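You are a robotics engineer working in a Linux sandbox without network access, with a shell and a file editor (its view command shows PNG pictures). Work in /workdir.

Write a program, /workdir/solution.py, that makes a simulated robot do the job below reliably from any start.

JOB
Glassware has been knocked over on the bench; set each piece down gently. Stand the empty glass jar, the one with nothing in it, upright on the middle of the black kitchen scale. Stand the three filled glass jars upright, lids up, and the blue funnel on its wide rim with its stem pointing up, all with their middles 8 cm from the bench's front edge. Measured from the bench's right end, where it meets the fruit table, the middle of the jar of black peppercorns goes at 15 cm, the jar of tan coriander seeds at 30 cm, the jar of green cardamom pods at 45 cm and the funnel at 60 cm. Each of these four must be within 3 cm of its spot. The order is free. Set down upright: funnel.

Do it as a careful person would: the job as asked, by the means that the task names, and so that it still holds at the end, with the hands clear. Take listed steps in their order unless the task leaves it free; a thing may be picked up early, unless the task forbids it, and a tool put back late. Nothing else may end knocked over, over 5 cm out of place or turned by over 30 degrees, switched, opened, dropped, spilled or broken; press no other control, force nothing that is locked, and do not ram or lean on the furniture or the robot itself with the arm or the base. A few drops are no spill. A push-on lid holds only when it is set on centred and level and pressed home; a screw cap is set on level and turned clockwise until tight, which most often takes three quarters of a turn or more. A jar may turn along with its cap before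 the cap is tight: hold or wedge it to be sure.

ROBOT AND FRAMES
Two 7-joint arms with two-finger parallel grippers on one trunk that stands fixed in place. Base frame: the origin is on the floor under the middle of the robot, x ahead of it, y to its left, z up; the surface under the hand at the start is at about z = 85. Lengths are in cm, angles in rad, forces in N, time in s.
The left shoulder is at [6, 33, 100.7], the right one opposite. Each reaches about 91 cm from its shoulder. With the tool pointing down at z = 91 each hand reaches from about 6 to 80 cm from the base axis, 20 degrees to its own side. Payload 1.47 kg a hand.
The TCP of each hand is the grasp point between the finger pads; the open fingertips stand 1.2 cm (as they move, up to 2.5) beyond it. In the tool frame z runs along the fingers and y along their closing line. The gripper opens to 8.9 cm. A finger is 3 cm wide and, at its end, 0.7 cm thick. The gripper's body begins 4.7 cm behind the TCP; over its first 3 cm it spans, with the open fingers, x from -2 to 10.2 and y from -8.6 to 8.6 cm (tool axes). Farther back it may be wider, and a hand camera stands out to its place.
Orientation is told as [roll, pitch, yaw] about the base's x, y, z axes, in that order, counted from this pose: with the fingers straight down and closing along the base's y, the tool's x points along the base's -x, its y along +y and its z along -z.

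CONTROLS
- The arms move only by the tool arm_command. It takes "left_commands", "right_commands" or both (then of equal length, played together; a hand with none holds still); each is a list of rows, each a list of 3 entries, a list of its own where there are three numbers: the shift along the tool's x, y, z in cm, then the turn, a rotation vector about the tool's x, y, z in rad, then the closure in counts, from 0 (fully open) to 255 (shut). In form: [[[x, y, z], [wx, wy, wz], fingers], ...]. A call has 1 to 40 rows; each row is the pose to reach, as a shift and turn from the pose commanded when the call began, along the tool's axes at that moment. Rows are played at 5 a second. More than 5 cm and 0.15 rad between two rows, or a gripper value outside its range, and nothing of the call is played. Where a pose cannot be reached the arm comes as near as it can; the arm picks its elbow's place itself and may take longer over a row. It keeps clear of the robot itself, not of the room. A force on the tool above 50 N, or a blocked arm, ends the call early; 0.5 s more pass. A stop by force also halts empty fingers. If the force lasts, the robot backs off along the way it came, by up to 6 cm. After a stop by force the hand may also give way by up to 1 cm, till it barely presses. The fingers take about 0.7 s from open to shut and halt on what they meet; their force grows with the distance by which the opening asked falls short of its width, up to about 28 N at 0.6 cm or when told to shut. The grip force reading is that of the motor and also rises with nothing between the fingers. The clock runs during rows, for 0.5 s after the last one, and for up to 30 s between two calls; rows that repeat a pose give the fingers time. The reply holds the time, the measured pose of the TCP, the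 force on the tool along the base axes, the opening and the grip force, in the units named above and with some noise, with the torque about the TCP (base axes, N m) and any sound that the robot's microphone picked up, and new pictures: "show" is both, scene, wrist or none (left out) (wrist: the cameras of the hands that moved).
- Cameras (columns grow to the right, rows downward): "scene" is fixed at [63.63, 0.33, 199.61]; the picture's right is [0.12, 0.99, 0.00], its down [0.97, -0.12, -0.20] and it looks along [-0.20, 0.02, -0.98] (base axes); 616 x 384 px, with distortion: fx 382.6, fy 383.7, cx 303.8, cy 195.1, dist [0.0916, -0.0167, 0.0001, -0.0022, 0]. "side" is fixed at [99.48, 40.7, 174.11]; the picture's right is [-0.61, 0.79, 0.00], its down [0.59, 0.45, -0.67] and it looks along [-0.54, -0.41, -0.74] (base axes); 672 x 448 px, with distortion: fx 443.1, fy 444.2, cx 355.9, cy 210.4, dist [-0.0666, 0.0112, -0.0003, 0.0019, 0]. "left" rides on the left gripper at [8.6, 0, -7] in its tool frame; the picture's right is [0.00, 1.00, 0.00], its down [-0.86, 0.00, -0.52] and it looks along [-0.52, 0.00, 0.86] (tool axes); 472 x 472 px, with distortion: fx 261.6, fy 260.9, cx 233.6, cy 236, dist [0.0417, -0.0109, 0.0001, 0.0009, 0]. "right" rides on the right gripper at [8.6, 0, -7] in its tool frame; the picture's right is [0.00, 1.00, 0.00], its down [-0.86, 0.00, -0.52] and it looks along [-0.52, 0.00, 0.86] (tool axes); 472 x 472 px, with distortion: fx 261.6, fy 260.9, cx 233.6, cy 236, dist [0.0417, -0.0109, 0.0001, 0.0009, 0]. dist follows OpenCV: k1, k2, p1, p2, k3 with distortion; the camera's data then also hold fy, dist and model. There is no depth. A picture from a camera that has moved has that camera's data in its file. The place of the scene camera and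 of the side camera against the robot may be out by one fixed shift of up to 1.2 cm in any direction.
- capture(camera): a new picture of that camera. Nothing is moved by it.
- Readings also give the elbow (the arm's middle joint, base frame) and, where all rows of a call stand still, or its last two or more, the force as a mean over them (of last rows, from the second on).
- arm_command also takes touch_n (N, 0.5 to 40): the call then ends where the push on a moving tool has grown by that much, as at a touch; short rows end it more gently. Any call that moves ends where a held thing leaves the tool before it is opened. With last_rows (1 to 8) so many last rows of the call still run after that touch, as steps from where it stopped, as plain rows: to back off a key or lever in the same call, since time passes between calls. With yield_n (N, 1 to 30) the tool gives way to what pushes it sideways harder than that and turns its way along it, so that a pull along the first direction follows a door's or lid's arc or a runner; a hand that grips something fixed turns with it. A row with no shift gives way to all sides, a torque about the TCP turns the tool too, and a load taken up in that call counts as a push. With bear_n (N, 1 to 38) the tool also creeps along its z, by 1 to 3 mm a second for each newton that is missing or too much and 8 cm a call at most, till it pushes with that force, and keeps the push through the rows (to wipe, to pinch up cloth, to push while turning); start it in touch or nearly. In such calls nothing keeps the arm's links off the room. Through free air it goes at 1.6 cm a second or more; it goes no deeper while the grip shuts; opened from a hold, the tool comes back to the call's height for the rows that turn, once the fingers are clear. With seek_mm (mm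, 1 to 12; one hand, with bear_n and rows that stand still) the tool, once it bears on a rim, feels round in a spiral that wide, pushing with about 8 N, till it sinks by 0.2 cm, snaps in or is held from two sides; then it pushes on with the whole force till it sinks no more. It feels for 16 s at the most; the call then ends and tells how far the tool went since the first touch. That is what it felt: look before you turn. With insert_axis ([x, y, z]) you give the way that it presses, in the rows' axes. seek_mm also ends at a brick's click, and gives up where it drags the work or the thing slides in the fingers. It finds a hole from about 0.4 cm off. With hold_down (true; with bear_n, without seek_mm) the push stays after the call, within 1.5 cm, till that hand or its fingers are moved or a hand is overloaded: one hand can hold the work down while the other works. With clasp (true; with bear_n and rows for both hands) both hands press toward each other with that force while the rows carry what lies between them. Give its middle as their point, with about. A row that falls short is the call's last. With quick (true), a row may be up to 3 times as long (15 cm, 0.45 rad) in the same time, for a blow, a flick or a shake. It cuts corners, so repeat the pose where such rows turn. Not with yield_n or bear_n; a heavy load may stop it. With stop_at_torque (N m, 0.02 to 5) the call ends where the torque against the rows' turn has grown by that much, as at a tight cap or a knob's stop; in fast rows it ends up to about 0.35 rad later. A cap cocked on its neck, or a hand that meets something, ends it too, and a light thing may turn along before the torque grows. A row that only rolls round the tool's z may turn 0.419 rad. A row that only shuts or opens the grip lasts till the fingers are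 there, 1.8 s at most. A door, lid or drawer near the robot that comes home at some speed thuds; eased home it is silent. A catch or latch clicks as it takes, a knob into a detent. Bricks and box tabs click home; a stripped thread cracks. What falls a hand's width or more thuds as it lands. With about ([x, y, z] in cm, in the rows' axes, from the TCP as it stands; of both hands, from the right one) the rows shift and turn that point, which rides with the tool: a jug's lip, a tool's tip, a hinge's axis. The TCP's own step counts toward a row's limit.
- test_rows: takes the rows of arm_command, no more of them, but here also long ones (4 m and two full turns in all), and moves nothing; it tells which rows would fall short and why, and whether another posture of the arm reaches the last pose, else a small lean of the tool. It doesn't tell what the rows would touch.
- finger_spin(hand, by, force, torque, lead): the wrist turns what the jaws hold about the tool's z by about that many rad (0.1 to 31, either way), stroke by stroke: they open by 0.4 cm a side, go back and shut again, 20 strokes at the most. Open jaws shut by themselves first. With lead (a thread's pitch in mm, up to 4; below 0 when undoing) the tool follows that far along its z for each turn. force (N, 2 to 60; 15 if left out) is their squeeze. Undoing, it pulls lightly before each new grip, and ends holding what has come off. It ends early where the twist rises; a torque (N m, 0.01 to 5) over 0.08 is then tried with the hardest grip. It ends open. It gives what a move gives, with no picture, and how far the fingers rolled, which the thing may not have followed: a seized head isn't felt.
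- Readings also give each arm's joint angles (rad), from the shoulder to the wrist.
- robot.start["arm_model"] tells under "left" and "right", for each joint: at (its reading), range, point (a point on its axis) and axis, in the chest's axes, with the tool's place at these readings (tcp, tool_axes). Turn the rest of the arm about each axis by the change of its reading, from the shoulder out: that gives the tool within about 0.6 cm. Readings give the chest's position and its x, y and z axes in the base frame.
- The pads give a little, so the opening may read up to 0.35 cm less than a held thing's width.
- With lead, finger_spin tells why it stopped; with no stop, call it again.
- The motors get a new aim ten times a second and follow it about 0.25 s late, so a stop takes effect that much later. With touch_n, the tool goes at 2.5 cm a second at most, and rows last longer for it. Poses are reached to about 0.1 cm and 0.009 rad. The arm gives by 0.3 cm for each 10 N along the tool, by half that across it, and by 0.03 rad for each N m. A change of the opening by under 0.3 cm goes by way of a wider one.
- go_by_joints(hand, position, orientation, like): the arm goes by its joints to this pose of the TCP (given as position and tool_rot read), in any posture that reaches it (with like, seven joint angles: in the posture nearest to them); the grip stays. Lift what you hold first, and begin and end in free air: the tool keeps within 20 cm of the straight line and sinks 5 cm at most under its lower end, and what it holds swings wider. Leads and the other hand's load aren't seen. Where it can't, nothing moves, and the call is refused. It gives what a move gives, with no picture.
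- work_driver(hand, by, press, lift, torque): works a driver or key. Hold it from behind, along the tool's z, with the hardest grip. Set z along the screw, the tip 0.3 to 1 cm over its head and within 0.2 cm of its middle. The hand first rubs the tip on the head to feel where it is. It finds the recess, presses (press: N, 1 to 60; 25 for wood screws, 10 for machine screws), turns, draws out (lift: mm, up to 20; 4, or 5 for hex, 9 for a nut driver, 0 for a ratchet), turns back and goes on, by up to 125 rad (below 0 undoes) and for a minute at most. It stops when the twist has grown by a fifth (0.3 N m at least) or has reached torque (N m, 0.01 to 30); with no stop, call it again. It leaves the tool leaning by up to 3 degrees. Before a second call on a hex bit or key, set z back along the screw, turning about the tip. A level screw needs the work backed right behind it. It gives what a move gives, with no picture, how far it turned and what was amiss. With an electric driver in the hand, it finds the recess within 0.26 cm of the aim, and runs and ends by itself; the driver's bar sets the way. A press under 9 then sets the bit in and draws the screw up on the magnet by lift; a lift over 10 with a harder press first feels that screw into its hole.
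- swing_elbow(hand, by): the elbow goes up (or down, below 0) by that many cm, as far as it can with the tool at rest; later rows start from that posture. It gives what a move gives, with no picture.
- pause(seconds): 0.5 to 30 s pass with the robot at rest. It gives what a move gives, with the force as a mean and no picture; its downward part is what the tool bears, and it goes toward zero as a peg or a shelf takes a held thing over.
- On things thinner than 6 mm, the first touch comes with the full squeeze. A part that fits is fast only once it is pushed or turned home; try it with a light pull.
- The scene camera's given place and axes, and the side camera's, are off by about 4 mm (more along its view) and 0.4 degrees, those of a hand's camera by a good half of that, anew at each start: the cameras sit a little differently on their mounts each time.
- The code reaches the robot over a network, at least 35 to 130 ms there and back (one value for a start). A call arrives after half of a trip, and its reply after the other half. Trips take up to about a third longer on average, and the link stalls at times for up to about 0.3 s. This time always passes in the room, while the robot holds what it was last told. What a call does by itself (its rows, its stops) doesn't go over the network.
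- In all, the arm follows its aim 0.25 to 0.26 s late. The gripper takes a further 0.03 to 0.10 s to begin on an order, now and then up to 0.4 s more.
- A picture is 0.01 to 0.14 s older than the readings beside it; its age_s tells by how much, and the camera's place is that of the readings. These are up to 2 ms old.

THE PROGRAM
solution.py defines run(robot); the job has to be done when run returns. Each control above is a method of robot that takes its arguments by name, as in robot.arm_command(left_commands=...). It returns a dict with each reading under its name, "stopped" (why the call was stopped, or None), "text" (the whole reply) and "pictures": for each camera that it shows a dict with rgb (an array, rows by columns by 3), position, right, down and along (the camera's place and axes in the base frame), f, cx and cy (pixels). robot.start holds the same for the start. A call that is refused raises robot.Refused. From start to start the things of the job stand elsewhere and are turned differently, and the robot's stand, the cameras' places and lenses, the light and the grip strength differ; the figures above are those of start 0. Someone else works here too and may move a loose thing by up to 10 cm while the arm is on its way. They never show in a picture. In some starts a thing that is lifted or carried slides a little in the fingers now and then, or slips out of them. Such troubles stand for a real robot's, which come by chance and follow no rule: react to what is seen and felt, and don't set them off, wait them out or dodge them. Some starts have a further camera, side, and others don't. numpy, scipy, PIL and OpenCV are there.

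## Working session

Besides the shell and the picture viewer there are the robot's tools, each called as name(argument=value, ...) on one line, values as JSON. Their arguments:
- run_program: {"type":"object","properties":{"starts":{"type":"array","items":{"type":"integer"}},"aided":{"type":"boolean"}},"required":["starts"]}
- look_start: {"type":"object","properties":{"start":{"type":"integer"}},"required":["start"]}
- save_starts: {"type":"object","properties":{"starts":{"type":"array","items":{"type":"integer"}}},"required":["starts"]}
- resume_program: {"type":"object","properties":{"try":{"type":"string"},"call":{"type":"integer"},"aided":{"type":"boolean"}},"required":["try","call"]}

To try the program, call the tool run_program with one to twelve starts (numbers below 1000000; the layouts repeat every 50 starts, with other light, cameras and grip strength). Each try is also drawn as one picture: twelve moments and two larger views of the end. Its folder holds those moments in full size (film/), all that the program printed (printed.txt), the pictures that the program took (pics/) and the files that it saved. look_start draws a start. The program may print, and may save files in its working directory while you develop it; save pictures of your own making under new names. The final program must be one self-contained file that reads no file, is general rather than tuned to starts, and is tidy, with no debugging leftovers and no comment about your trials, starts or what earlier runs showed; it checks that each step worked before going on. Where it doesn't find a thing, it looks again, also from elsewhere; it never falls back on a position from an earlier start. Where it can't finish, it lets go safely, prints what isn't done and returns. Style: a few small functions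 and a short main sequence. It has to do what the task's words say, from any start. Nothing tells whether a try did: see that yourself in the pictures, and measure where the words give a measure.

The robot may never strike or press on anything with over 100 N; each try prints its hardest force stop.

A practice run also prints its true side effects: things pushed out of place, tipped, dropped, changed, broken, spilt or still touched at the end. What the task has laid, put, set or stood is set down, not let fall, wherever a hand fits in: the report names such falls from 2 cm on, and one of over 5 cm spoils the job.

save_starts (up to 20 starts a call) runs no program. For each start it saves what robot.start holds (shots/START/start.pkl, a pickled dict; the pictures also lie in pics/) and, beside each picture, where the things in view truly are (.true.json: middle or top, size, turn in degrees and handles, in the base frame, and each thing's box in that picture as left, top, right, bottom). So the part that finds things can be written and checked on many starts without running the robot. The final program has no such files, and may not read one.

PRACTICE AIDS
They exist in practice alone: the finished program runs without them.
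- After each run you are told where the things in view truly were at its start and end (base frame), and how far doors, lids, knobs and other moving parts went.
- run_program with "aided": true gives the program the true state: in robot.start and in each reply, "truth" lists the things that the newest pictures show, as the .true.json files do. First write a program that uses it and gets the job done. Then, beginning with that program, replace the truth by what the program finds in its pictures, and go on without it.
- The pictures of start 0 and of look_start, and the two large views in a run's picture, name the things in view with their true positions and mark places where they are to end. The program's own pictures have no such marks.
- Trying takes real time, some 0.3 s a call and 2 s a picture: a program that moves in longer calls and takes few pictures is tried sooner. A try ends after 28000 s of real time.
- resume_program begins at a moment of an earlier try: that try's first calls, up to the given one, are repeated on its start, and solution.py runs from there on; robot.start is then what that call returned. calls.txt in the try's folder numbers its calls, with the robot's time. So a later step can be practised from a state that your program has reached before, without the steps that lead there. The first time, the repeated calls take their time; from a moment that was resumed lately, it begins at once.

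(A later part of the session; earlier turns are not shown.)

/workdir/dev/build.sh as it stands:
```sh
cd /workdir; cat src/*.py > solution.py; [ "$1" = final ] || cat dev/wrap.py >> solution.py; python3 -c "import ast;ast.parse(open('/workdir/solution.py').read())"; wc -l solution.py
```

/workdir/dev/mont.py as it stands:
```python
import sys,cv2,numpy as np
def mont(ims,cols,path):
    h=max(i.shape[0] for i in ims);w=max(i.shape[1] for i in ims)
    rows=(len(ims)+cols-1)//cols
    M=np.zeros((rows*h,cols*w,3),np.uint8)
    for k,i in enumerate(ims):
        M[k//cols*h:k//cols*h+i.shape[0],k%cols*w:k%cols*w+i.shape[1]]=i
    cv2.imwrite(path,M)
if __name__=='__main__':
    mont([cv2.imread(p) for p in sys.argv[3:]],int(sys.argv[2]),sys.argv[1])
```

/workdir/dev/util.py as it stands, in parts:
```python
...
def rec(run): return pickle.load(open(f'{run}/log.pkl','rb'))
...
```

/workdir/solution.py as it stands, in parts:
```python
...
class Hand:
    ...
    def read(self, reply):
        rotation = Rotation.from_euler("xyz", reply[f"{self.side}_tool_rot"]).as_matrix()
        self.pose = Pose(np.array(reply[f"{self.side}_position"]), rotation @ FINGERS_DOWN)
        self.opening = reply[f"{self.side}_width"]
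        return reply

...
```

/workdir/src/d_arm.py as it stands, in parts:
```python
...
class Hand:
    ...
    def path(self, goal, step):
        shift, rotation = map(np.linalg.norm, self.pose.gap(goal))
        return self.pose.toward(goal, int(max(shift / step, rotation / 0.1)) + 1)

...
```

View /workdir/runs/013_start64/film.png

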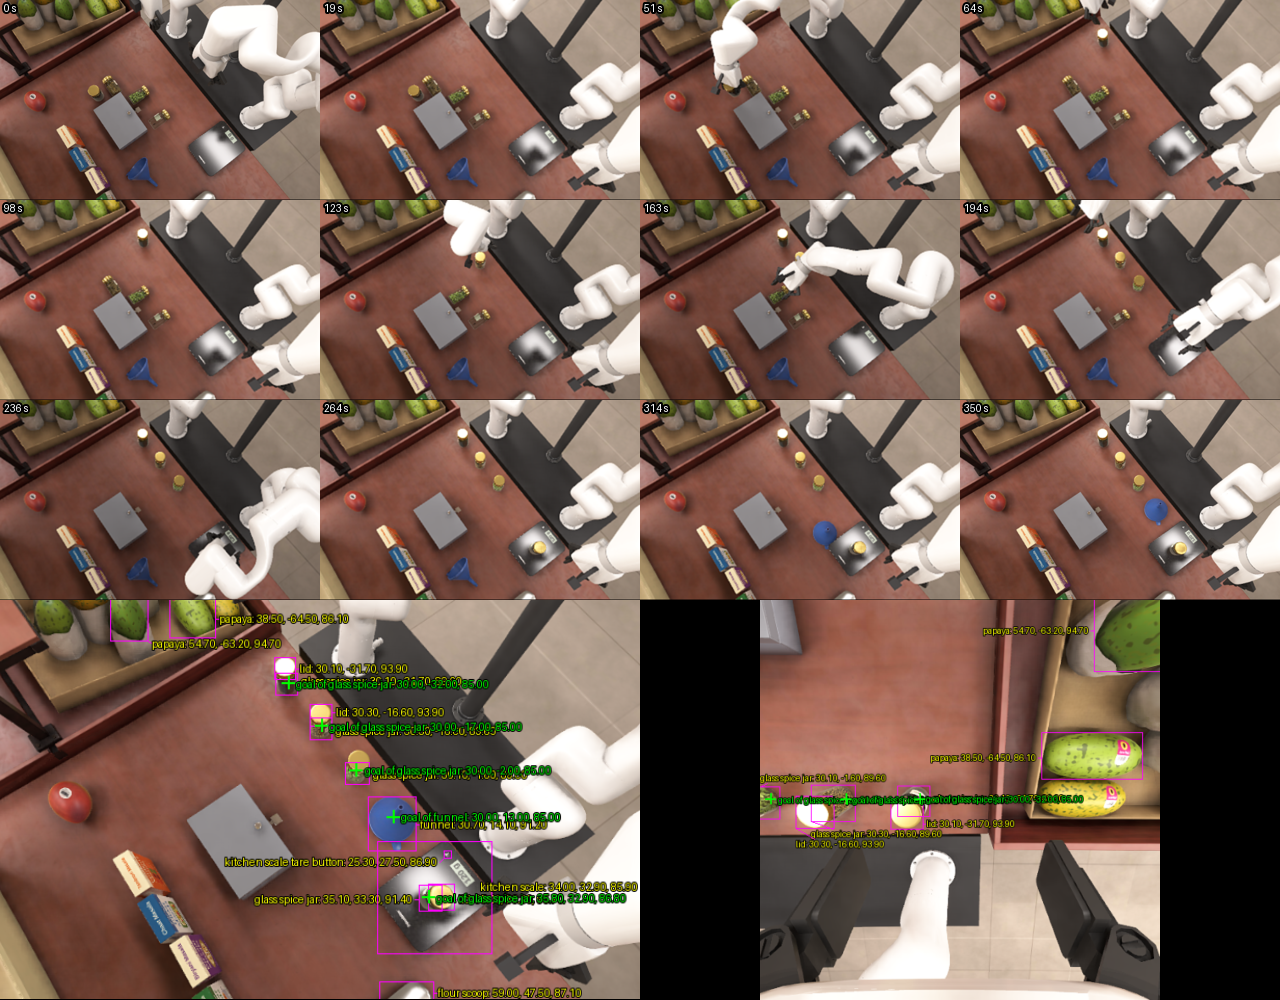

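```bash
cd /workdir && python3 dev/ev4.py runs/013_start64 118 160; cat > dev/t46.py <<'E'
from util import *
for run in sorted(glob.glob('runs/00[89]_*')+glob.glob('runs/01*_*')):
    if not os.path.exists(run+'/log.pkl'): continue
    L=rec(run)['log']; t0=None; name='?'; out=[]
    for i,e in enumerate(L):
        r=e.get('reply')
        if e['call']=='confirmed': name=e['name'][:4]
        if r and e['stack'][-3:-1]==['pick','grip'] or r and e['stack'][-2:]==['pick','grip']: t0=r['time_s']
        if r and 'grip' in e['stack'] and 'pick' in e['stack']: t0=r['time_s']
        if r and r.get('stopped') and 'left the tool' in r['stopped']:
            h='left' if 'left hand' in r['stopped'] else 'right'; out.append('%s +%.1fs z%.0f %s'%(name,r['time_s']-t0,r[h+'_position'][2],r['stopped'][11:17]))
    if out: print(run[5:],out)
E
python3 dev/t46.py
```

```text
119 #98 l transfer/pick/grip 264.4 [ 35.9  41.8 120.1] (180, -15) w 5.0 [0.4, -0.4, 0.7] 
120 #99 l transfer/pick/travel 267.0 [ 66.8  28.  107.9] (102, -55) w 5.0 [0.1, -1.1, -0.3] 
123 conf [68.9 18.7 90.3] [-0.2   0.9  -0.38] lift 8 c 3.3
124 #102 l pick/move/slide 273.3 [66.6 28.2 93.8] (103, -55) w 5.0 [0.5, -0.3, 0.4] 
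126 conf [68.9 18.7 90.3] [-0.2   0.9  -0.38] lift 8 c 3.3
127 #104 l pick/move/slide 276.4 [66.8 28.  88.2] (103, -55) w 5.0 [0.4, -0.3, -0.5] 
129 conf [68.9 18.7 90.3] [-0.2   0.9  -0.38] lift 8 c 3.3
130 #106 l transfer/pick/grip 277.9 [66.8 28.  88.2] (103, -55) w 1.84 [0.1, 0.3, 0.4] 
131 #107 l carry/move/slide 279.2 [67.1 27.8 95.8] (103, -55) w 1.84 [0.2, -1.2, 0.6]  funne [68.7 24.  95.2] y-6 t113
132 #108 l carry/move/slide 283.6 [ 40.9  17.5 100.9] (172, 31) w 0.0 [0.4, -0.5, 0.4] in row 19 (left hand): the held thing left the tool; funne [42.1 19.9 91.2] y61 t0
133 #109 l rest/rise/slide 285.0 [ 40.9  17.7 109.9] (172, 30) w 0.0 [0.2, 0.2, 0.5] 
134 #110 l run/rest/travel 287.3 [ 36.  42. 120.] (180, -15) w 0.0 [-0.6, 0.0, -0.9] 
135 #111 l run/rest/grip 289.6 [ 36.  42. 120.] (180, -15) w 8.87 [0.7, -0.6, -0.1] 
143 #117 l transfer/pick/grip 314.0 [ 35.9  41.8 120.2] (180, -15) w 5.0 [-0.2, 0.3, 0.1] 
144 #118 l transfer/pick/travel 316.2 [ 41.6  19.  108. ] (210, 0) w 5.0 [0.1, 0.3, 0.0] 
147 conf [41.6 19.  85. ] [0. 0. 1.] lift 4.5 c 0.5
148 #121 l pick/move/slide 319.5 [ 41.6  18.9 101.4] (210, 0) w 5.0 [0.4, 0.0, 0.7] 
150 conf [41.6 19.  85. ] [0. 0. 1.] lift 4.5 c 0.5
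151 #123 l pick/move/slide 322.5 [41.5 19.1 95.7] (210, 0) w 5.0 [-0.3, 0.7, -0.4] 
153 conf [41.6 19.  85. ] [0. 0. 1.] lift 4.5 c 0.5
154 #125 l transfer/pick/grip 324.0 [41.6 19.  95.7] (210, 0) w 1.79 [1.0, -0.5, -0.6] 
155 #126 l carry/move/slide 325.2 [ 41.7  19.1 100. ] (210, 0) w 1.79 [-0.6, -0.1, -3.0]  glass [35.1 33.8 92.4] y-25 t8 funne [41.8 19.6 95.3] y62 t12
156 #127 l carry/move/slide 327.2 [30.2 13.3 99.9] (210, 0) w 1.79 [-0.2, 0.4, 0.5]  glass [35.1 33.3 91.4] y-24 t0 funne [30.3 13.9 95.3] y62 t12
158 #129 l carry/move/slide 328.6 [29.8 13.2 98.2] (210, -11) w 1.79 [0.1, 0.7, -0.3]  funne [30.7 14.2 93.8] y62 t2
159 #130 l transfer/lower/slide 330.0 [29.7 13.  96.7] (210, -11) w 1.79 [-0.2, 0.7, -0.6]  funne [30.6 14.  92.3] y62 t2
008_start9 ['empt +2.7s z96 row 3 ']
009_start6 ['card +2.6s z96 row 3 ', 'empt +2.7s z96 row 3 ']
010_start11 ['card +6.5s z93 row 1 ']
011_start17 ['empt +3.8s z95 row 11']
011_start19 ['cori +3.0s z93 row 7 ']
011_start20 ['card +5.3s z93 row 1 ', 'empt +2.5s z94 row 4 ']
011_start22 ['pepp +2.1s z93 row 3 ', 'pepp +3.0s z95 row 2 ', 'cori +2.2s z93 row 3 ', 'funn +2.2s z96 row 2 ']
012_start17 ['cori +2.2s z96 row 5 ', 'card +9.2s z93 row 1 ', 'funn +2.2s z96 row 2 ', 'funn +5.2s z94 row 16']
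012_start19 ['funn +2.6s z97 row 4 ']
012_start25 ['cori +2.9s z95 row 3 ']
013_start25 ['card +2.4s z93 row 3 ', 'card +2.7s z95 row 3 ']
013_start26 ['cori +2.3s z93 row 4 ']
013_start29 ['empt +2.4s z93 row 4 ']
013_start64 ['funn +5.7s z101 row 19']
```

```bash
cd /workdir && sh dev/build.sh && cat dev/scr.py >> solution.py && python3 - <<'E'
import re,glob,ast
s=''.join(open(f).read() for f in sorted(glob.glob('src/*.py')))
t=ast.parse(s); names=set()
for n in ast.walk(t):
    if isinstance(n,(ast.FunctionDef,ast.ClassDef)): names.add(n.name)
    if isinstance(n,ast.Name) and isinstance(n.ctx,ast.Store): names.add(n.id)
    if isinstance(n,ast.Attribute) and isinstance(n.ctx,ast.Store): names.add(n.attr)
    if isinstance(n,ast.alias): names.add((n.asname or n.name))
print([n for n in names if len(re.findall(r'\b%s\b'%re.escape(n),s))<2])
E
```

```text
1015 solution.py
['run']
```

run_program(starts=[25,76,77,78], aided=true)

```text
start 25: the program ran to its end; ended at 583 s after 230 calls; force stops 0; side effects: none; picture: runs/014_start25/film.png
truly, at the start (base frame, cm): glass spice jar middle [48.1, 1.9, 87.7], turned -90.0 degrees; kitchen scale pan top [35.8, 28.0, 86.8], turned -90.0 degrees; glass spice jar middle [49.1, -13.8, 87.7], turned -90.0 degrees; packing bench top [35.0, 50.0, 85.0], turned -90.0 degrees; glass spice jar middle [57.0, -25.2, 87.7], turned 0.0 degrees; glass spice jar middle [67.1, -28.4, 89.6], turned 130.0 degrees; funnel middle [68.3, 19.4, 87.4], turned -8.0 degrees; lid middle [43.9, 1.9, 87.7], turned -90.0 degrees; kitchen scale tare button middle [25.4, 22.5, 86.9], slid to -0.0 (shut 0.0, open 0.2); lid middle [44.9, -13.8, 87.7], turned -90.0 degrees; kitchen scale middle [34.0, 28.0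, 85.9], turned -90.0 degrees
truly, at the end (base frame, cm): glass spice jar middle [35.0, 28.0, 91.4], turned -115.0 degrees; kitchen scale pan top [35.8, 28.0, 86.8], turned -90.0 degrees; glass spice jar middle [30.0, -7.0, 89.6], turned -88.0 degrees; packing bench top [35.0, 50.0, 85.0], turned -90.0 degrees; glass spice jar middle [30.2, -21.9, 89.6], turned -138.0 degrees; glass spice jar middle [30.1, -37.1, 89.6], turned -47.0 degrees; funnel middle [29.4, 8.9, 91.2], turned 129.0 degrees; lid middle [30.1, -37.1, 93.9], turned -47.0 degrees; lid middle [35.0, 28.0, 95.7], turned -115.0 degrees; lid middle [30.2, -21.9, 93.9], turned -138.0 degrees; kitchen scale middle [34.0, 28.0, 85.9], turned -90.0 degrees; kitchen scale tare button middle [25.4, 22.5, 86.9], slid to -0.0 (shut 0.0, open 0.2); flour scoop middle [59.0, 42.5, 87.1], turned 0.0 degrees; chickpea tub middle [57.0, 55.0, 88.8], turned -90.0 degrees; lid middle [30.0, -7.0, 93.9], turned -88.0 degrees; papaya middle [54.7, -68.2, 94.7], turned -172.0 degrees
truly, parts that move: kitchen scale tare button slides from 0 (shut) to 2 (open) mm: -0 at the start, -0 to -0 on the way, -0 at the end; cash box lid turns from 0 (shut) to 105 (open) degrees: -0 at the start, -0 to -0 on the way, -0 at the end; cash box key turns from 0 (shut) to -90 (open) degrees: -90 at the start, -90 to -90 on the way, -90 at the end
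laid pepp [ 9. 17.] -31
scramble: the right hand did not arrive: stopped in row 17 (right hand): the held thing left the tool; the commanded pose is now the measured one
scramble: the left hand did not arrive: stopped in row 12 (left hand): the held thing left the tool; the commanded pose is now the measured one
laid empt [20. 57.] 19
laid funn [37. 68.] 54
All five pieces are in place.

start 76: the program ran to its end; ended at 590 s after 236 calls; force stops 0; side effects: none; picture: runs/014_start76/film.png
truly, at the start (base frame, cm): glass spice jar middle [53.1, 6.9, 87.7], turned -90.0 degrees; kitchen scale pan top [40.8, 33.0, 86.8], turned -90.0 degrees; glass spice jar middle [54.1, -8.8, 87.7], turned -90.0 degrees; packing bench top [40.0, 55.0, 85.0], turned -90.0 degrees; glass spice jar middle [62.0, -20.1, 87.7], turned 0.0 degrees; glass spice jar middle [72.1, -20.6, 89.6], turned 156.0 degrees; funnel middle [73.3, 24.4, 87.4], turned -8.0 degrees; lid middle [49.9, -8.8, 87.7], turned -90.0 degrees
truly, at the end (base frame, cm): glass spice jar middle [40.3, 33.0, 91.4], turned 92.0 degrees; kitchen scale pan top [40.8, 33.0, 86.8], turned -90.0 degrees; glass spice jar middle [35.2, -2.1, 89.6], turned -95.0 degrees; packing bench top [40.0, 55.0, 85.0], turned -90.0 degrees; glass spice jar middle [35.2, -16.9, 89.6], turned -154.0 degrees; glass spice jar middle [35.1, -31.9, 89.6], turned -106.0 degrees; funnel middle [34.5, 13.4, 91.2], turned 170.0 degrees; lid middle [40.3, 33.0, 95.7], turned 92.0 degrees; lid middle [35.1, -31.9, 93.9], turned -106.0 degrees; lid middle [35.2, -16.9, 93.9], turned -154.0 degrees; kitchen scale middle [39.0, 33.0, 85.9], turned -90.0 degrees; kitchen scale tare button middle [30.4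, 27.5, 86.9], slid to -0.0 (shut 0.0, open 0.2); papaya middle [59.7, -63.2, 94.7], turned -172.0 degrees; papaya middle [43.5, -64.5, 86.1], turned 89.0 degrees; papaya middle [35.3, -65.3, 84.5], turned -90.0 degrees; flour scoop middle [64.0, 47.5, 87.1], turned 0.0 degrees
truly, parts that move: kitchen scale tare button slides from 0 (shut) to 2 (open) mm: -0 at the start, -0 to -0 on the way, -0 at the end; cash box lid turns from 0 (shut) to 105 (open) degrees: -0 at the start, -0 to -0 on the way, -0 at the end; cash box key turns from 0 (shut) to -90 (open) degrees: -90 at the start, -90 to -90 on the way, -90 at the end
laid pepp [17. 14.] 66
laid cori [ 9. 30.] 160
laid card [20. 43.] 113
laid empt [23. 62.] -49
laid funn [38. 76.] -83
All five pieces are in place.

start 77: the program ran to its end; ended at 637 s after 258 calls; force stops 0; side effects: none; picture: runs/014_start77/film.png
truly, at the start (base frame, cm): glass spice jar middle [53.1, 1.9, 87.7], turned -90.0 degrees; kitchen scale pan top [40.8, 28.0, 86.8], turned -90.0 degrees; glass spice jar middle [54.1, -13.9, 87.7], turned -90.0 degrees; packing bench top [40.0, 50.0, 85.0], turned -90.0 degrees; glass spice jar middle [62.0, -25.2, 87.7], turned 0.0 degrees; glass spice jar middle [73.2, -23.8, 89.6], turned -173.0 degrees; funnel middle [73.3, 19.4, 87.4], turned -8.0 degrees; kitchen scale tare button middle [30.4, 22.5, 86.9], slid to -0.0 (shut 0.0, open 0.2); lid middle [48.9, 1.9, 87.7], turned -90.0 degrees; kitchen scale middle [39.0, 28.0, 85.9], turned -90.0 degrees
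truly, at the end (base frame, cm): glass spice jar middle [40.8, 28.4, 91.4], turned 8.0 degrees; kitchen scale pan top [40.8, 28.0, 86.8], turned -90.0 degrees; glass spice jar middle [35.0, -6.9, 89.6], turned -56.0 degrees; packing bench top [40.0, 50.0, 85.0], turned -90.0 degrees; glass spice jar middle [35.1, -21.8, 89.6], turned -162.0 degrees; glass spice jar middle [34.6, -36.7, 89.6], turned -49.0 degrees; funnel middle [34.4, 8.8, 91.2], turned 157.0 degrees; lid middle [34.6, -36.7, 93.9], turned -49.0 degrees; lid middle [40.8, 28.4, 95.7], turned 8.0 degrees; lid middle [35.1, -21.8, 93.9], turned -162.0 degrees; kitchen scale middle [39.0, 28.0, 85.9], turned -90.0 degrees; kitchen scale tare button middle [30.4, 22.5, 86.9], slid to -0.0 (shut 0.0, open 0.2); lid middle [35.0, -6.9, 93.9], turned -56.0 degrees; flour scoop middle [64.0, 42.5, 87.1], turned 0.0 degrees; chickpea tub middle [62.0, 55.0, 88.8], turned -90.0 degrees; papaya middle [59.7, -68.2, 94.7], turned -172.0 degrees
truly, parts that move: kitchen scale tare button slides from 0 (shut) to 2 (open) mm: -0 at the start, -0 to -0 on the way, -0 at the end; cash box lid turns from 0 (shut) to 105 (open) degrees: -0 at the start, -0 to -0 on the way, -0 at the end; cash box key turns from 0 (shut) to -90 (open) degrees: -90 at the start, -90 to -90 on the way, -90 at the end
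laid pepp [15. 16.] -151
laid cori [13. 27.] -173
laid card [23. 43.] -132
laid empt [27. 57.] -160
laid funn [39. 66.] 113
All five pieces are in place.

start 78: the program ran to its end; ended at 670 s after 258 calls; force stops 0; side effects: none; picture: runs/014_start78/film.png
truly, at the start (base frame, cm): glass spice jar middle [48.1, 1.9, 87.7], turned -90.0 degrees; kitchen scale pan top [35.8, 28.0, 86.8], turned -90.0 degrees; glass spice jar middle [49.1, -13.9, 87.7], turned -90.0 degrees; packing bench top [35.0, 50.0, 85.0], turned -90.0 degrees; glass spice jar middle [57.0, -25.2, 87.7], turned 0.0 degrees; glass spice jar middle [70.7, -25.3, 89.6], turned -80.0 degrees; funnel middle [68.3, 19.4, 87.4], turned -8.0 degrees; lid middle [43.9, 1.9, 87.7], turned -90.0 degrees; kitchen scale tare button middle [25.4, 22.5, 86.9], slid to -0.0 (shut 0.0, open 0.2); kitchen scale middle [34.0, 28.0, 85.9], turned -90.0 degrees
truly, at the end (base frame, cm): glass spice jar middle [35.2, 28.0, 91.4], turned 66.0 degrees; kitchen scale pan top [35.8, 28.0, 86.8], turned -90.0 degrees; glass spice jar middle [29.9, -7.4, 89.6], turned 78.0 degrees; packing bench top [35.0, 50.0, 85.0], turned -90.0 degrees; glass spice jar middle [30.0, -22.6, 89.6], turned -74.0 degrees; glass spice jar middle [29.8, -37.3, 89.6], turned 15.0 degrees; funnel middle [29.1, 7.9, 91.2], turned 180.0 degrees; lid middle [29.8, -37.3, 93.9], turned 15.0 degrees; lid middle [35.2, 28.0, 95.7], turned 66.0 degrees; lid middle [30.0, -22.6, 93.9], turned -74.0 degrees; kitchen scale middle [34.0, 28.0, 85.9], turned -90.0 degrees; kitchen scale tare button middle [25.4, 22.5, 86.9], slid to -0.0 (shut 0.0, open 0.2); flour scoop middle [59.0, 42.5, 87.1], turned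 0.0 degrees; chickpea tub middle [57.0, 55.0, 88.8], turned -90.0 degrees; lid middle [29.9, -7.4, 93.9], turned 78.0 degrees; papaya middle [54.7, -68.2, 94.7], turned -172.0 degrees
truly, parts that move: kitchen scale tare button slides from 0 (shut) to 2 (open) mm: -0 at the start, -0 to -0 on the way, -0 at the end; cash box lid turns from 0 (shut) to 105 (open) degrees: -0 at the start, -0 to -0 on the way, -0 at the end; cash box key turns from 0 (shut) to -90 (open) degrees: -90 at the start, -90 to -90 on the way, -90 at the end
laid pepp [11. 15.] 98
laid cori [24. 22.] -25
laid card [16. 40.] 50
laid empt [21. 51.] 167
laid funn [44. 75.] 3
All five pieces are in place.
```

```bash
cd /workdir && sh dev/build.sh final && grep -n -i -E "truth|pickle|open\(|debug|practice|trial|imwrite|start [0-9]" solution.py; awk 'length>100' solution.py | wc -l; python3 -c "import solution; print(solution.run)"; grep -n "#" solution.py; tail -25 solution.py; md5sum solution.py
```

```text
986 solution.py
0
<function run at 0x7f2045465bc0>
21:# Round parts as (height along the axis, radius) of their rings.
33:# Where the hands take their pictures, as x, y, z and pitch; they rest at the last pose.
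41:# Grips, as the height along the piece's axis and how far the TCP stays short of it.
46:# Plans are rated by their cost: tight passes, lean, lift and joints near their limits.
60:# ---------------------------------------------------------------- geometry
196:# ---------------------------------------------------------------- pictures
342:# ---------------------------------------------------------------- what is on the bench
569:# ---------------------------------------------------------------- arms
712:# ---------------------------------------------------------------- planning
854:# ---------------------------------------------------------------- doing the job
        if plan.hand.laden:
            put_back(plan)


def run(robot):
    hands = [Hand(robot, side) for side in ("left", "right")]
    scene, plan, failed, stood, left = None, None, [], set(), PIECES
    for rounds_left in range(ROUNDS, -1, -1):
        try:
            for hand in [plan.hand] if plan else hands:
                hand.rest()
            plan = None
            scene = survey(hands, scene)
            stood = set(filter(scene.in_place, stood))
            left = [name for name in PIECES if name not in stood]
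            if not left or not rounds_left:
                break
            plan = next_plan(left, scene, hands, failed)
            transfer(plan)
            scene.last[plan.piece.name] = plan.goal
            stood.add(plan.piece.name)
        except (Trouble, robot.Refused) as trouble:
            print(f"Looking again, as {trouble}")
            failed += [plan] if plan else []
    print(f"Not in place: {', '.join(left)}" if left else "All five pieces are in place.")
3bda1d2e82ac244115c9fa1bf8fd85f0  solution.py
```

run_program(starts=[30,31,32,33,34,35], aided=false)

```text
start 30: the program ran to its end; ended at 310 s after 121 calls; force stops 0; side effects: none; picture: runs/015_start30/film.png
truly, at the start (base frame, cm): glass spice jar middle [48.1, 1.9, 87.7], turned -90.0 degrees; kitchen scale pan top [35.8, 28.0, 86.8], turned -90.0 degrees; glass spice jar middle [49.1, -13.8, 87.7], turned -90.0 degrees; packing bench top [35.0, 50.0, 85.0], turned -90.0 degrees; glass spice jar middle [57.0, -25.2, 87.7], turned 0.0 degrees; glass spice jar middle [69.6, -24.1, 89.6], turned -120.0 degrees; funnel middle [68.3, 19.4, 87.4], turned -8.0 degrees; lid middle [43.9, 1.9, 87.7], turned -90.0 degrees; kitchen scale tare button middle [25.4, 22.5, 86.9], slid to -0.0 (shut 0.0, open 0.2); lid middle [44.9, -13.8, 87.7], turned -90.0 degrees
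truly, at the end (base frame, cm): glass spice jar middle [35.4, 27.5, 91.4], turned -26.0 degrees; kitchen scale pan top [35.8, 28.0, 86.8], turned -90.0 degrees; glass spice jar middle [30.2, -6.5, 89.6], turned -103.0 degrees; packing bench top [35.0, 50.0, 85.0], turned -90.0 degrees; glass spice jar middle [30.2, -21.2, 89.6], turned -70.0 degrees; glass spice jar middle [30.2, -36.5, 89.6], turned -89.0 degrees; funnel middle [29.7, 9.0, 91.2], turned 145.0 degrees; lid middle [30.2, -36.5, 93.9], turned -89.0 degrees; lid middle [35.4, 27.5, 95.7], turned -26.0 degrees; lid middle [30.2, -21.2, 93.9], turned -70.0 degrees; kitchen scale middle [34.0, 28.0, 85.9], turned -90.0 degrees; kitchen scale tare button middle [25.4, 22.5, 86.9], slid to -0.0 (shut 0.0, open 0.2); flour scoop middle [59.0, 42.5, 87.1], turned 0.0 degrees; chickpea tub middle [57.0, 55.0, 88.8], turned -90.0 degrees; papaya middle [54.7, -68.2, 94.7], turned -172.0 degrees; lid middle [30.2, -6.5, 93.9], turned -103.0 degrees
truly, parts that move: kitchen scale tare button slides from 0 (shut) to 2 (open) mm: -0 at the start, -0 to -0 on the way, -0 at the end; cash box lid turns from 0 (shut) to 105 (open) degrees: -0 at the start, -0 to -0 on the way, -0 at the end; cash box key turns from 0 (shut) to -90 (open) degrees: -90 at the start, -90 to -90 on the way, -90 at the end
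All five pieces are in place.

start 31: the program ran to its end; ended at 326 s after 130 calls; force stops 0; side effects: none; picture: runs/015_start31/film.png
truly, at the start (base frame, cm): glass spice jar middle [48.1, -3.1, 87.7], turned -90.0 degrees; kitchen scale pan top [35.8, 23.0, 86.8], turned -90.0 degrees; glass spice jar middle [49.1, -18.9, 87.7], turned -90.0 degrees; packing bench top [35.0, 45.0, 85.0], turned -90.0 degrees; glass spice jar middle [57.0, -30.2, 87.7], turned 0.0 degrees; glass spice jar middle [65.5, -32.6, 89.6], turned -117.0 degrees; funnel middle [68.3, 14.4, 87.4], turned -8.0 degrees; lid middle [43.8, -3.1, 87.7], turned -90.0 degrees; kitchen scale tare button middle [25.4, 17.5, 86.9], slid to -0.0 (shut 0.0, open 0.2); lid middle [44.9, -18.8, 87.7], turned -90.0 degrees
truly, at the end (base frame, cm): glass spice jar middle [35.2, 23.3, 91.4], turned -30.0 degrees; kitchen scale pan top [35.8, 23.0, 86.8], turned -90.0 degrees; glass spice jar middle [30.2, -12.1, 89.6], turned -47.0 degrees; packing bench top [35.0, 45.0, 85.0], turned -90.0 degrees; glass spice jar middle [30.1, -27.2, 89.6], turned -104.0 degrees; glass spice jar middle [30.2, -42.1, 89.6], turned -52.0 degrees; funnel middle [29.4, 3.4, 91.2], turned 146.0 degrees; lid middle [30.2, -42.1, 93.9], turned -52.0 degrees; lid middle [30.1, -27.2, 93.9], turned -104.0 degrees; lid middle [35.2, 23.3, 95.7], turned -30.0 degrees; lid middle [30.2, -12.1, 93.9], turned -47.0 degrees; kitchen scale middle [34.0, 23.0, 85.9], turned -90.0 degrees; chickpea tub middle [57.0, 50.0, 88.8], turned -90.0 degrees; flour scoop middle [59.0, 37.5, 87.1], turned 0.0 degrees; kitchen scale tare button middle [25.4, 17.5, 86.9], slid to -0.0 (shut 0.0, open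 0.2)
truly, parts that move: kitchen scale tare button slides from 0 (shut) to 2 (open) mm: -0 at the start, -0 to -0 on the way, -0 at the end; cash box lid turns from 0 (shut) to 105 (open) degrees: -0 at the start, -0 to -0 on the way, -0 at the end; cash box key turns from 0 (shut) to -90 (open) degrees: -90 at the start, -90 to -90 on the way, -90 at the end
Looking again, as it found no way there; nothing moved
All five pieces are in place.

start 32: the program ran to its end; ended at 312 s after 121 calls; force stops 0; side effects: none; picture: runs/015_start32/film.png
truly, at the start (base frame, cm): glass spice jar middle [48.1, 6.9, 87.7], turned -90.0 degrees; kitchen scale pan top [35.8, 33.0, 86.8], turned -90.0 degrees; glass spice jar middle [49.1, -8.9, 87.7], turned -90.0 degrees; packing bench top [35.0, 55.0, 85.0], turned -90.0 degrees; glass spice jar middle [57.0, -20.2, 87.7], turned 0.0 degrees; glass spice jar middle [65.0, -21.9, 89.6], turned 76.0 degrees; funnel middle [68.3, 24.4, 87.4], turned -8.0 degrees; lid middle [44.9, -8.8, 87.7], turned -90.0 degrees; lid middle [43.9, 6.9, 87.7], turned -90.0 degrees; lid middle [65.0, -21.9, 93.9], turned 76.0 degrees; kitchen scale tare button middle [25.4, 27.5, 86.9], slid to -0.0 (shut 0.0, open 0.2); lid middle [57.0, -24.4, 87.7], turned 0.0 degrees; cash box key middle [54.6, -2.7, 87.6], turned to -90.0 degrees (shut 0.0, open -90.0)
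truly, at the end (base frame, cm): glass spice jar middle [35.3, 33.2, 91.4], turned -30.0 degrees; kitchen scale pan top [35.8, 33.0, 86.8], turned -90.0 degrees; glass spice jar middle [30.2, -1.8, 89.6], turned -105.0 degrees; packing bench top [35.0, 55.0, 85.0], turned -90.0 degrees; glass spice jar middle [30.0, -16.6, 89.6], turned -39.0 degrees; glass spice jar middle [30.2, -31.8, 89.6], turned 75.0 degrees; funnel middle [30.1, 14.0, 91.2], turned 148.0 degrees; lid middle [35.3, 33.2, 95.7], turned -30.0 degrees; lid middle [30.2, -31.8, 93.9], turned 75.0 degrees; lid middle [30.0, -16.6, 93.9], turned -39.0 degrees; kitchen scale middle [34.0, 33.0, 85.9], turned -90.0 degrees; kitchen scale tare button middle [25.4, 27.5, 86.9], slid to -0.0 (shut 0.0, open 0.2); papaya middle [54.7, -63.2, 94.7], turned -172.0 degrees; flour scoop middle [59.0, 47.5, 87.1], turned 0.0 degrees; papaya middle [38.4, -64.5, 86.1], turned 89.0 degrees; chickpea tub middle [57.0, 60.0, 88.8], turned -90.0 degrees
truly, parts that move: kitchen scale tare button slides from 0 (shut) to 2 (open) mm: -0 at the start, -0 to -0 on the way, -0 at the end; cash box key turns from 0 (shut) to -90 (open) degrees: -90 at the start, -90 to -90 on the way, -90 at the end; cash box lid turns from 0 (shut) to 105 (open) degrees: -0 at the start, -0 to -0 on the way, -0 at the end
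All five pieces are in place.

start 33: the program ran to its end; ended at 315 s after 121 calls; force stops 0; side effects: none; picture: runs/015_start33/film.png
truly, at the start (base frame, cm): glass spice jar middle [48.1, 1.9, 87.7], turned -90.0 degrees; kitchen scale pan top [35.8, 28.0, 86.8], turned -90.0 degrees; glass spice jar middle [49.1, -13.9, 87.7], turned -90.0 degrees; packing bench top [35.0, 50.0, 85.0], turned -90.0 degrees; glass spice jar middle [57.0, -25.2, 87.7], turned 0.0 degrees; glass spice jar middle [68.1, -25.5, 89.6], turned -84.0 degrees; funnel middle [68.3, 19.4, 87.4], turned -8.0 degrees; lid middle [43.9, 1.9, 87.7], turned -90.0 degrees; lid middle [44.9, -13.9, 87.7], turned -90.0 degrees
truly, at the end (base frame, cm): glass spice jar middle [35.6, 27.9, 91.4], turned -28.0 degrees; kitchen scale pan top [35.8, 28.0, 86.8], turned -90.0 degrees; glass spice jar middle [30.3, -7.1, 89.6], turned -104.0 degrees; packing bench top [35.0, 50.0, 85.0], turned -90.0 degrees; glass spice jar middle [30.5, -22.1, 89.6], turned -72.0 degrees; glass spice jar middle [30.5, -37.1, 89.6], turned -53.0 degrees; funnel middle [29.5, 8.5, 91.2], turned 146.0 degrees; lid middle [30.5, -37.1, 93.9], turned -53.0 degrees; lid middle [35.6, 27.9, 95.7], turned -28.0 degrees; lid middle [30.5, -22.1, 93.9], turned -72.0 degrees; kitchen scale middle [34.0, 28.0, 85.9], turned -90.0 degrees; kitchen scale tare button middle [25.4, 22.5, 86.9], slid to -0.0 (shut 0.0, open 0.2); flour scoop middle [59.0, 42.5, 87.1], turned 0.0 degrees; chickpea tub middle [57.0, 55.0, 88.8], turned -90.0 degrees; lid middle [30.3, -7.1, 93.9], turned -104.0 degrees; papaya middle [54.7, -68.2, 94.7], turned -172.0 degrees
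truly, parts that move: kitchen scale tare button slides from 0 (shut) to 2 (open) mm: -0 at the start, -0 to -0 on the way, -0 at the end; cash box lid turns from 0 (shut) to 105 (open) degrees: -0 at the start, -0 to -0 on the way, -0 at the end; cash box key turns from 0 (shut) to -90 (open) degrees: -90 at the start, -90 to -90 on the way, -90 at the end
All five pieces are in place.

start 34: the program ran to its end; ended at 304 s after 121 calls; force stops 0; side effects: none; picture: runs/015_start34/film.png
truly, at the start (base frame, cm): glass spice jar middle [48.1, 1.9, 87.7], turned -90.0 degrees; kitchen scale pan top [35.8, 28.0, 86.8], turned -90.0 degrees; glass spice jar middle [49.1, -13.8, 87.7], turned -90.0 degrees; packing bench top [35.0, 50.0, 85.0], turned -90.0 degrees; glass spice jar middle [57.0, -25.1, 87.7], turned 0.0 degrees; glass spice jar middle [66.8, -28.7, 89.6], turned 143.0 degrees; funnel middle [68.3, 19.4, 87.4], turned -8.0 degrees; lid middle [44.9, -13.8, 87.7], turned -90.0 degrees; lid middle [43.8, 1.9, 87.7], turned -90.0 degrees; kitchen scale tare button middle [25.4, 22.5, 86.9], slid to -0.0 (shut 0.0, open 0.2)
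truly, at the end (base frame, cm): glass spice jar middle [35.4, 27.8, 91.4], turned -28.0 degrees; kitchen scale pan top [35.8, 28.0, 86.8], turned -90.0 degrees; glass spice jar middle [30.1, -7.2, 89.6], turned -106.0 degrees; packing bench top [35.0, 50.0, 85.0], turned -90.0 degrees; glass spice jar middle [30.3, -22.1, 89.6], turned -130.0 degrees; glass spice jar middle [29.9, -36.9, 89.6], turned 173.0 degrees; funnel middle [29.5, 8.4, 91.2], turned 143.0 degrees; lid middle [29.9, -36.9, 93.9], turned 173.0 degrees; lid middle [35.4, 27.8, 95.7], turned -28.0 degrees; lid middle [30.3, -22.1, 93.9], turned -130.0 degrees; kitchen scale middle [34.0, 28.0, 85.9], turned -90.0 degrees; kitchen scale tare button middle [25.4, 22.5, 86.9], slid to -0.0 (shut 0.0, open 0.2); flour scoop middle [59.0, 42.5, 87.1], turned 0.0 degrees; chickpea tub middle [57.0, 55.0, 88.8], turned -90.0 degrees; lid middle [30.1, -7.2, 93.9], turned -106.0 degrees; papaya middle [54.7, -68.2, 94.7], turned -172.0 degrees
truly, parts that move: kitchen scale tare button slides from 0 (shut) to 2 (open) mm: -0 at the start, -0 to -0 on the way, -0 at the end; cash box lid turns from 0 (shut) to 105 (open) degrees: -0 at the start, -0 to -0 on the way, -0 at the end; cash box key turns from 0 (shut) to -90 (open) degrees: -90 at the start, -90 to -90 on the way, -90 at the end
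All five pieces are in place.

start 35: the program ran to its end; ended at 321 s after 121 calls; force stops 0; side effects: none; picture: runs/015_start35/film.png
truly, at the start (base frame, cm): glass spice jar middle [48.1, 1.9, 87.7], turned -90.0 degrees; kitchen scale pan top [35.8, 28.0, 86.8], turned -90.0 degrees; glass spice jar middle [49.1, -13.8, 87.7], turned -90.0 degrees; packing bench top [35.0, 50.0, 85.0], turned -90.0 degrees; glass spice jar middle [57.0, -25.1, 87.7], turned 0.0 degrees; glass spice jar middle [65.7, -27.6, 89.6], turned -27.0 degrees; funnel middle [68.3, 19.4, 87.4], turned -8.0 degrees; lid middle [43.8, 1.9, 87.7], turned -90.0 degrees; kitchen scale tare button middle [25.4, 22.5, 86.9], slid to -0.0 (shut 0.0, open 0.2); lid middle [44.9, -13.8, 87.7], turned -90.0 degrees; kitchen scale middle [34.0, 28.0, 85.9], turned -90.0 degrees
truly, at the end (base frame, cm): glass spice jar middle [35.2, 27.8, 91.4], turned -19.0 degrees; kitchen scale pan top [35.8, 28.0, 86.8], turned -90.0 degrees; glass spice jar middle [29.8, -7.1, 89.6], turned -107.0 degrees; packing bench top [35.0, 50.0, 85.0], turned -90.0 degrees; glass spice jar middle [29.9, -22.1, 89.6], turned -160.0 degrees; glass spice jar middle [29.9, -37.2, 89.6], turned 63.0 degrees; funnel middle [29.3, 8.6, 91.2], turned 146.0 degrees; lid middle [29.9, -37.2, 93.9], turned 63.0 degrees; lid middle [35.2, 27.8, 95.7], turned -19.0 degrees; lid middle [29.9, -22.1, 93.9], turned -160.0 degrees; kitchen scale middle [34.0, 28.0, 85.9], turned -90.0 degrees; kitchen scale tare button middle [25.4, 22.5, 86.9], slid to -0.0 (shut 0.0, open 0.2); flour scoop middle [59.0, 42.5, 87.1], turned 0.0 degrees; chickpea tub middle [57.0, 55.0, 88.8], turned -90.0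 degrees; lid middle [29.8, -7.1, 93.9], turned -107.0 degrees; papaya middle [54.7, -68.2, 94.7], turned -172.0 degrees
truly, parts that move: kitchen scale tare button slides from 0 (shut) to 2 (open) mm: -0 at the start, -0 to -0 on the way, -0 at the end; cash box lid turns from 0 (shut) to 105 (open) degrees: -0 at the start, -0 to -0 on the way, -0 at the end; cash box key turns from 0 (shut) to -90 (open) degrees: -90 at the start, -90 to -90 on the way, -90 at the end
All five pieces are in place.
```

```bash
cd /workdir && md5sum solution.py && ls runs/015_start31 && grep -n -i -B4 -A3 -E "refus|no way" runs/015_start31/calls.txt | cut -c1-260 | head -30; grep -c . runs/015_start31/calls.txt; grep -n go_by runs/015_start31/calls.txt | cut -c1-200 | head -20
```

```text
3bda1d2e82ac244115c9fa1bf8fd85f0  solution.py
calls.txt
film
film.png
pics
printed.txt
solution.py
129
1:1 2.9 s go_by_joints
3:3 7.1 s go_by_joints
11:11 38.7 s go_by_joints
25:25 65.2 s go_by_joints
33:33 94.8 s go_by_joints
47:47 118.7 s go_by_joints
55:55 147.0 s go_by_joints
63:63 175.8 s go_by_joints
77:77 201.9 s go_by_joints
85:85 229.6 s go_by_joints
99:99 254.1 s go_by_joints
107:107 284.7 s go_by_joints
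123:123 314.0 s go_by_joints
```

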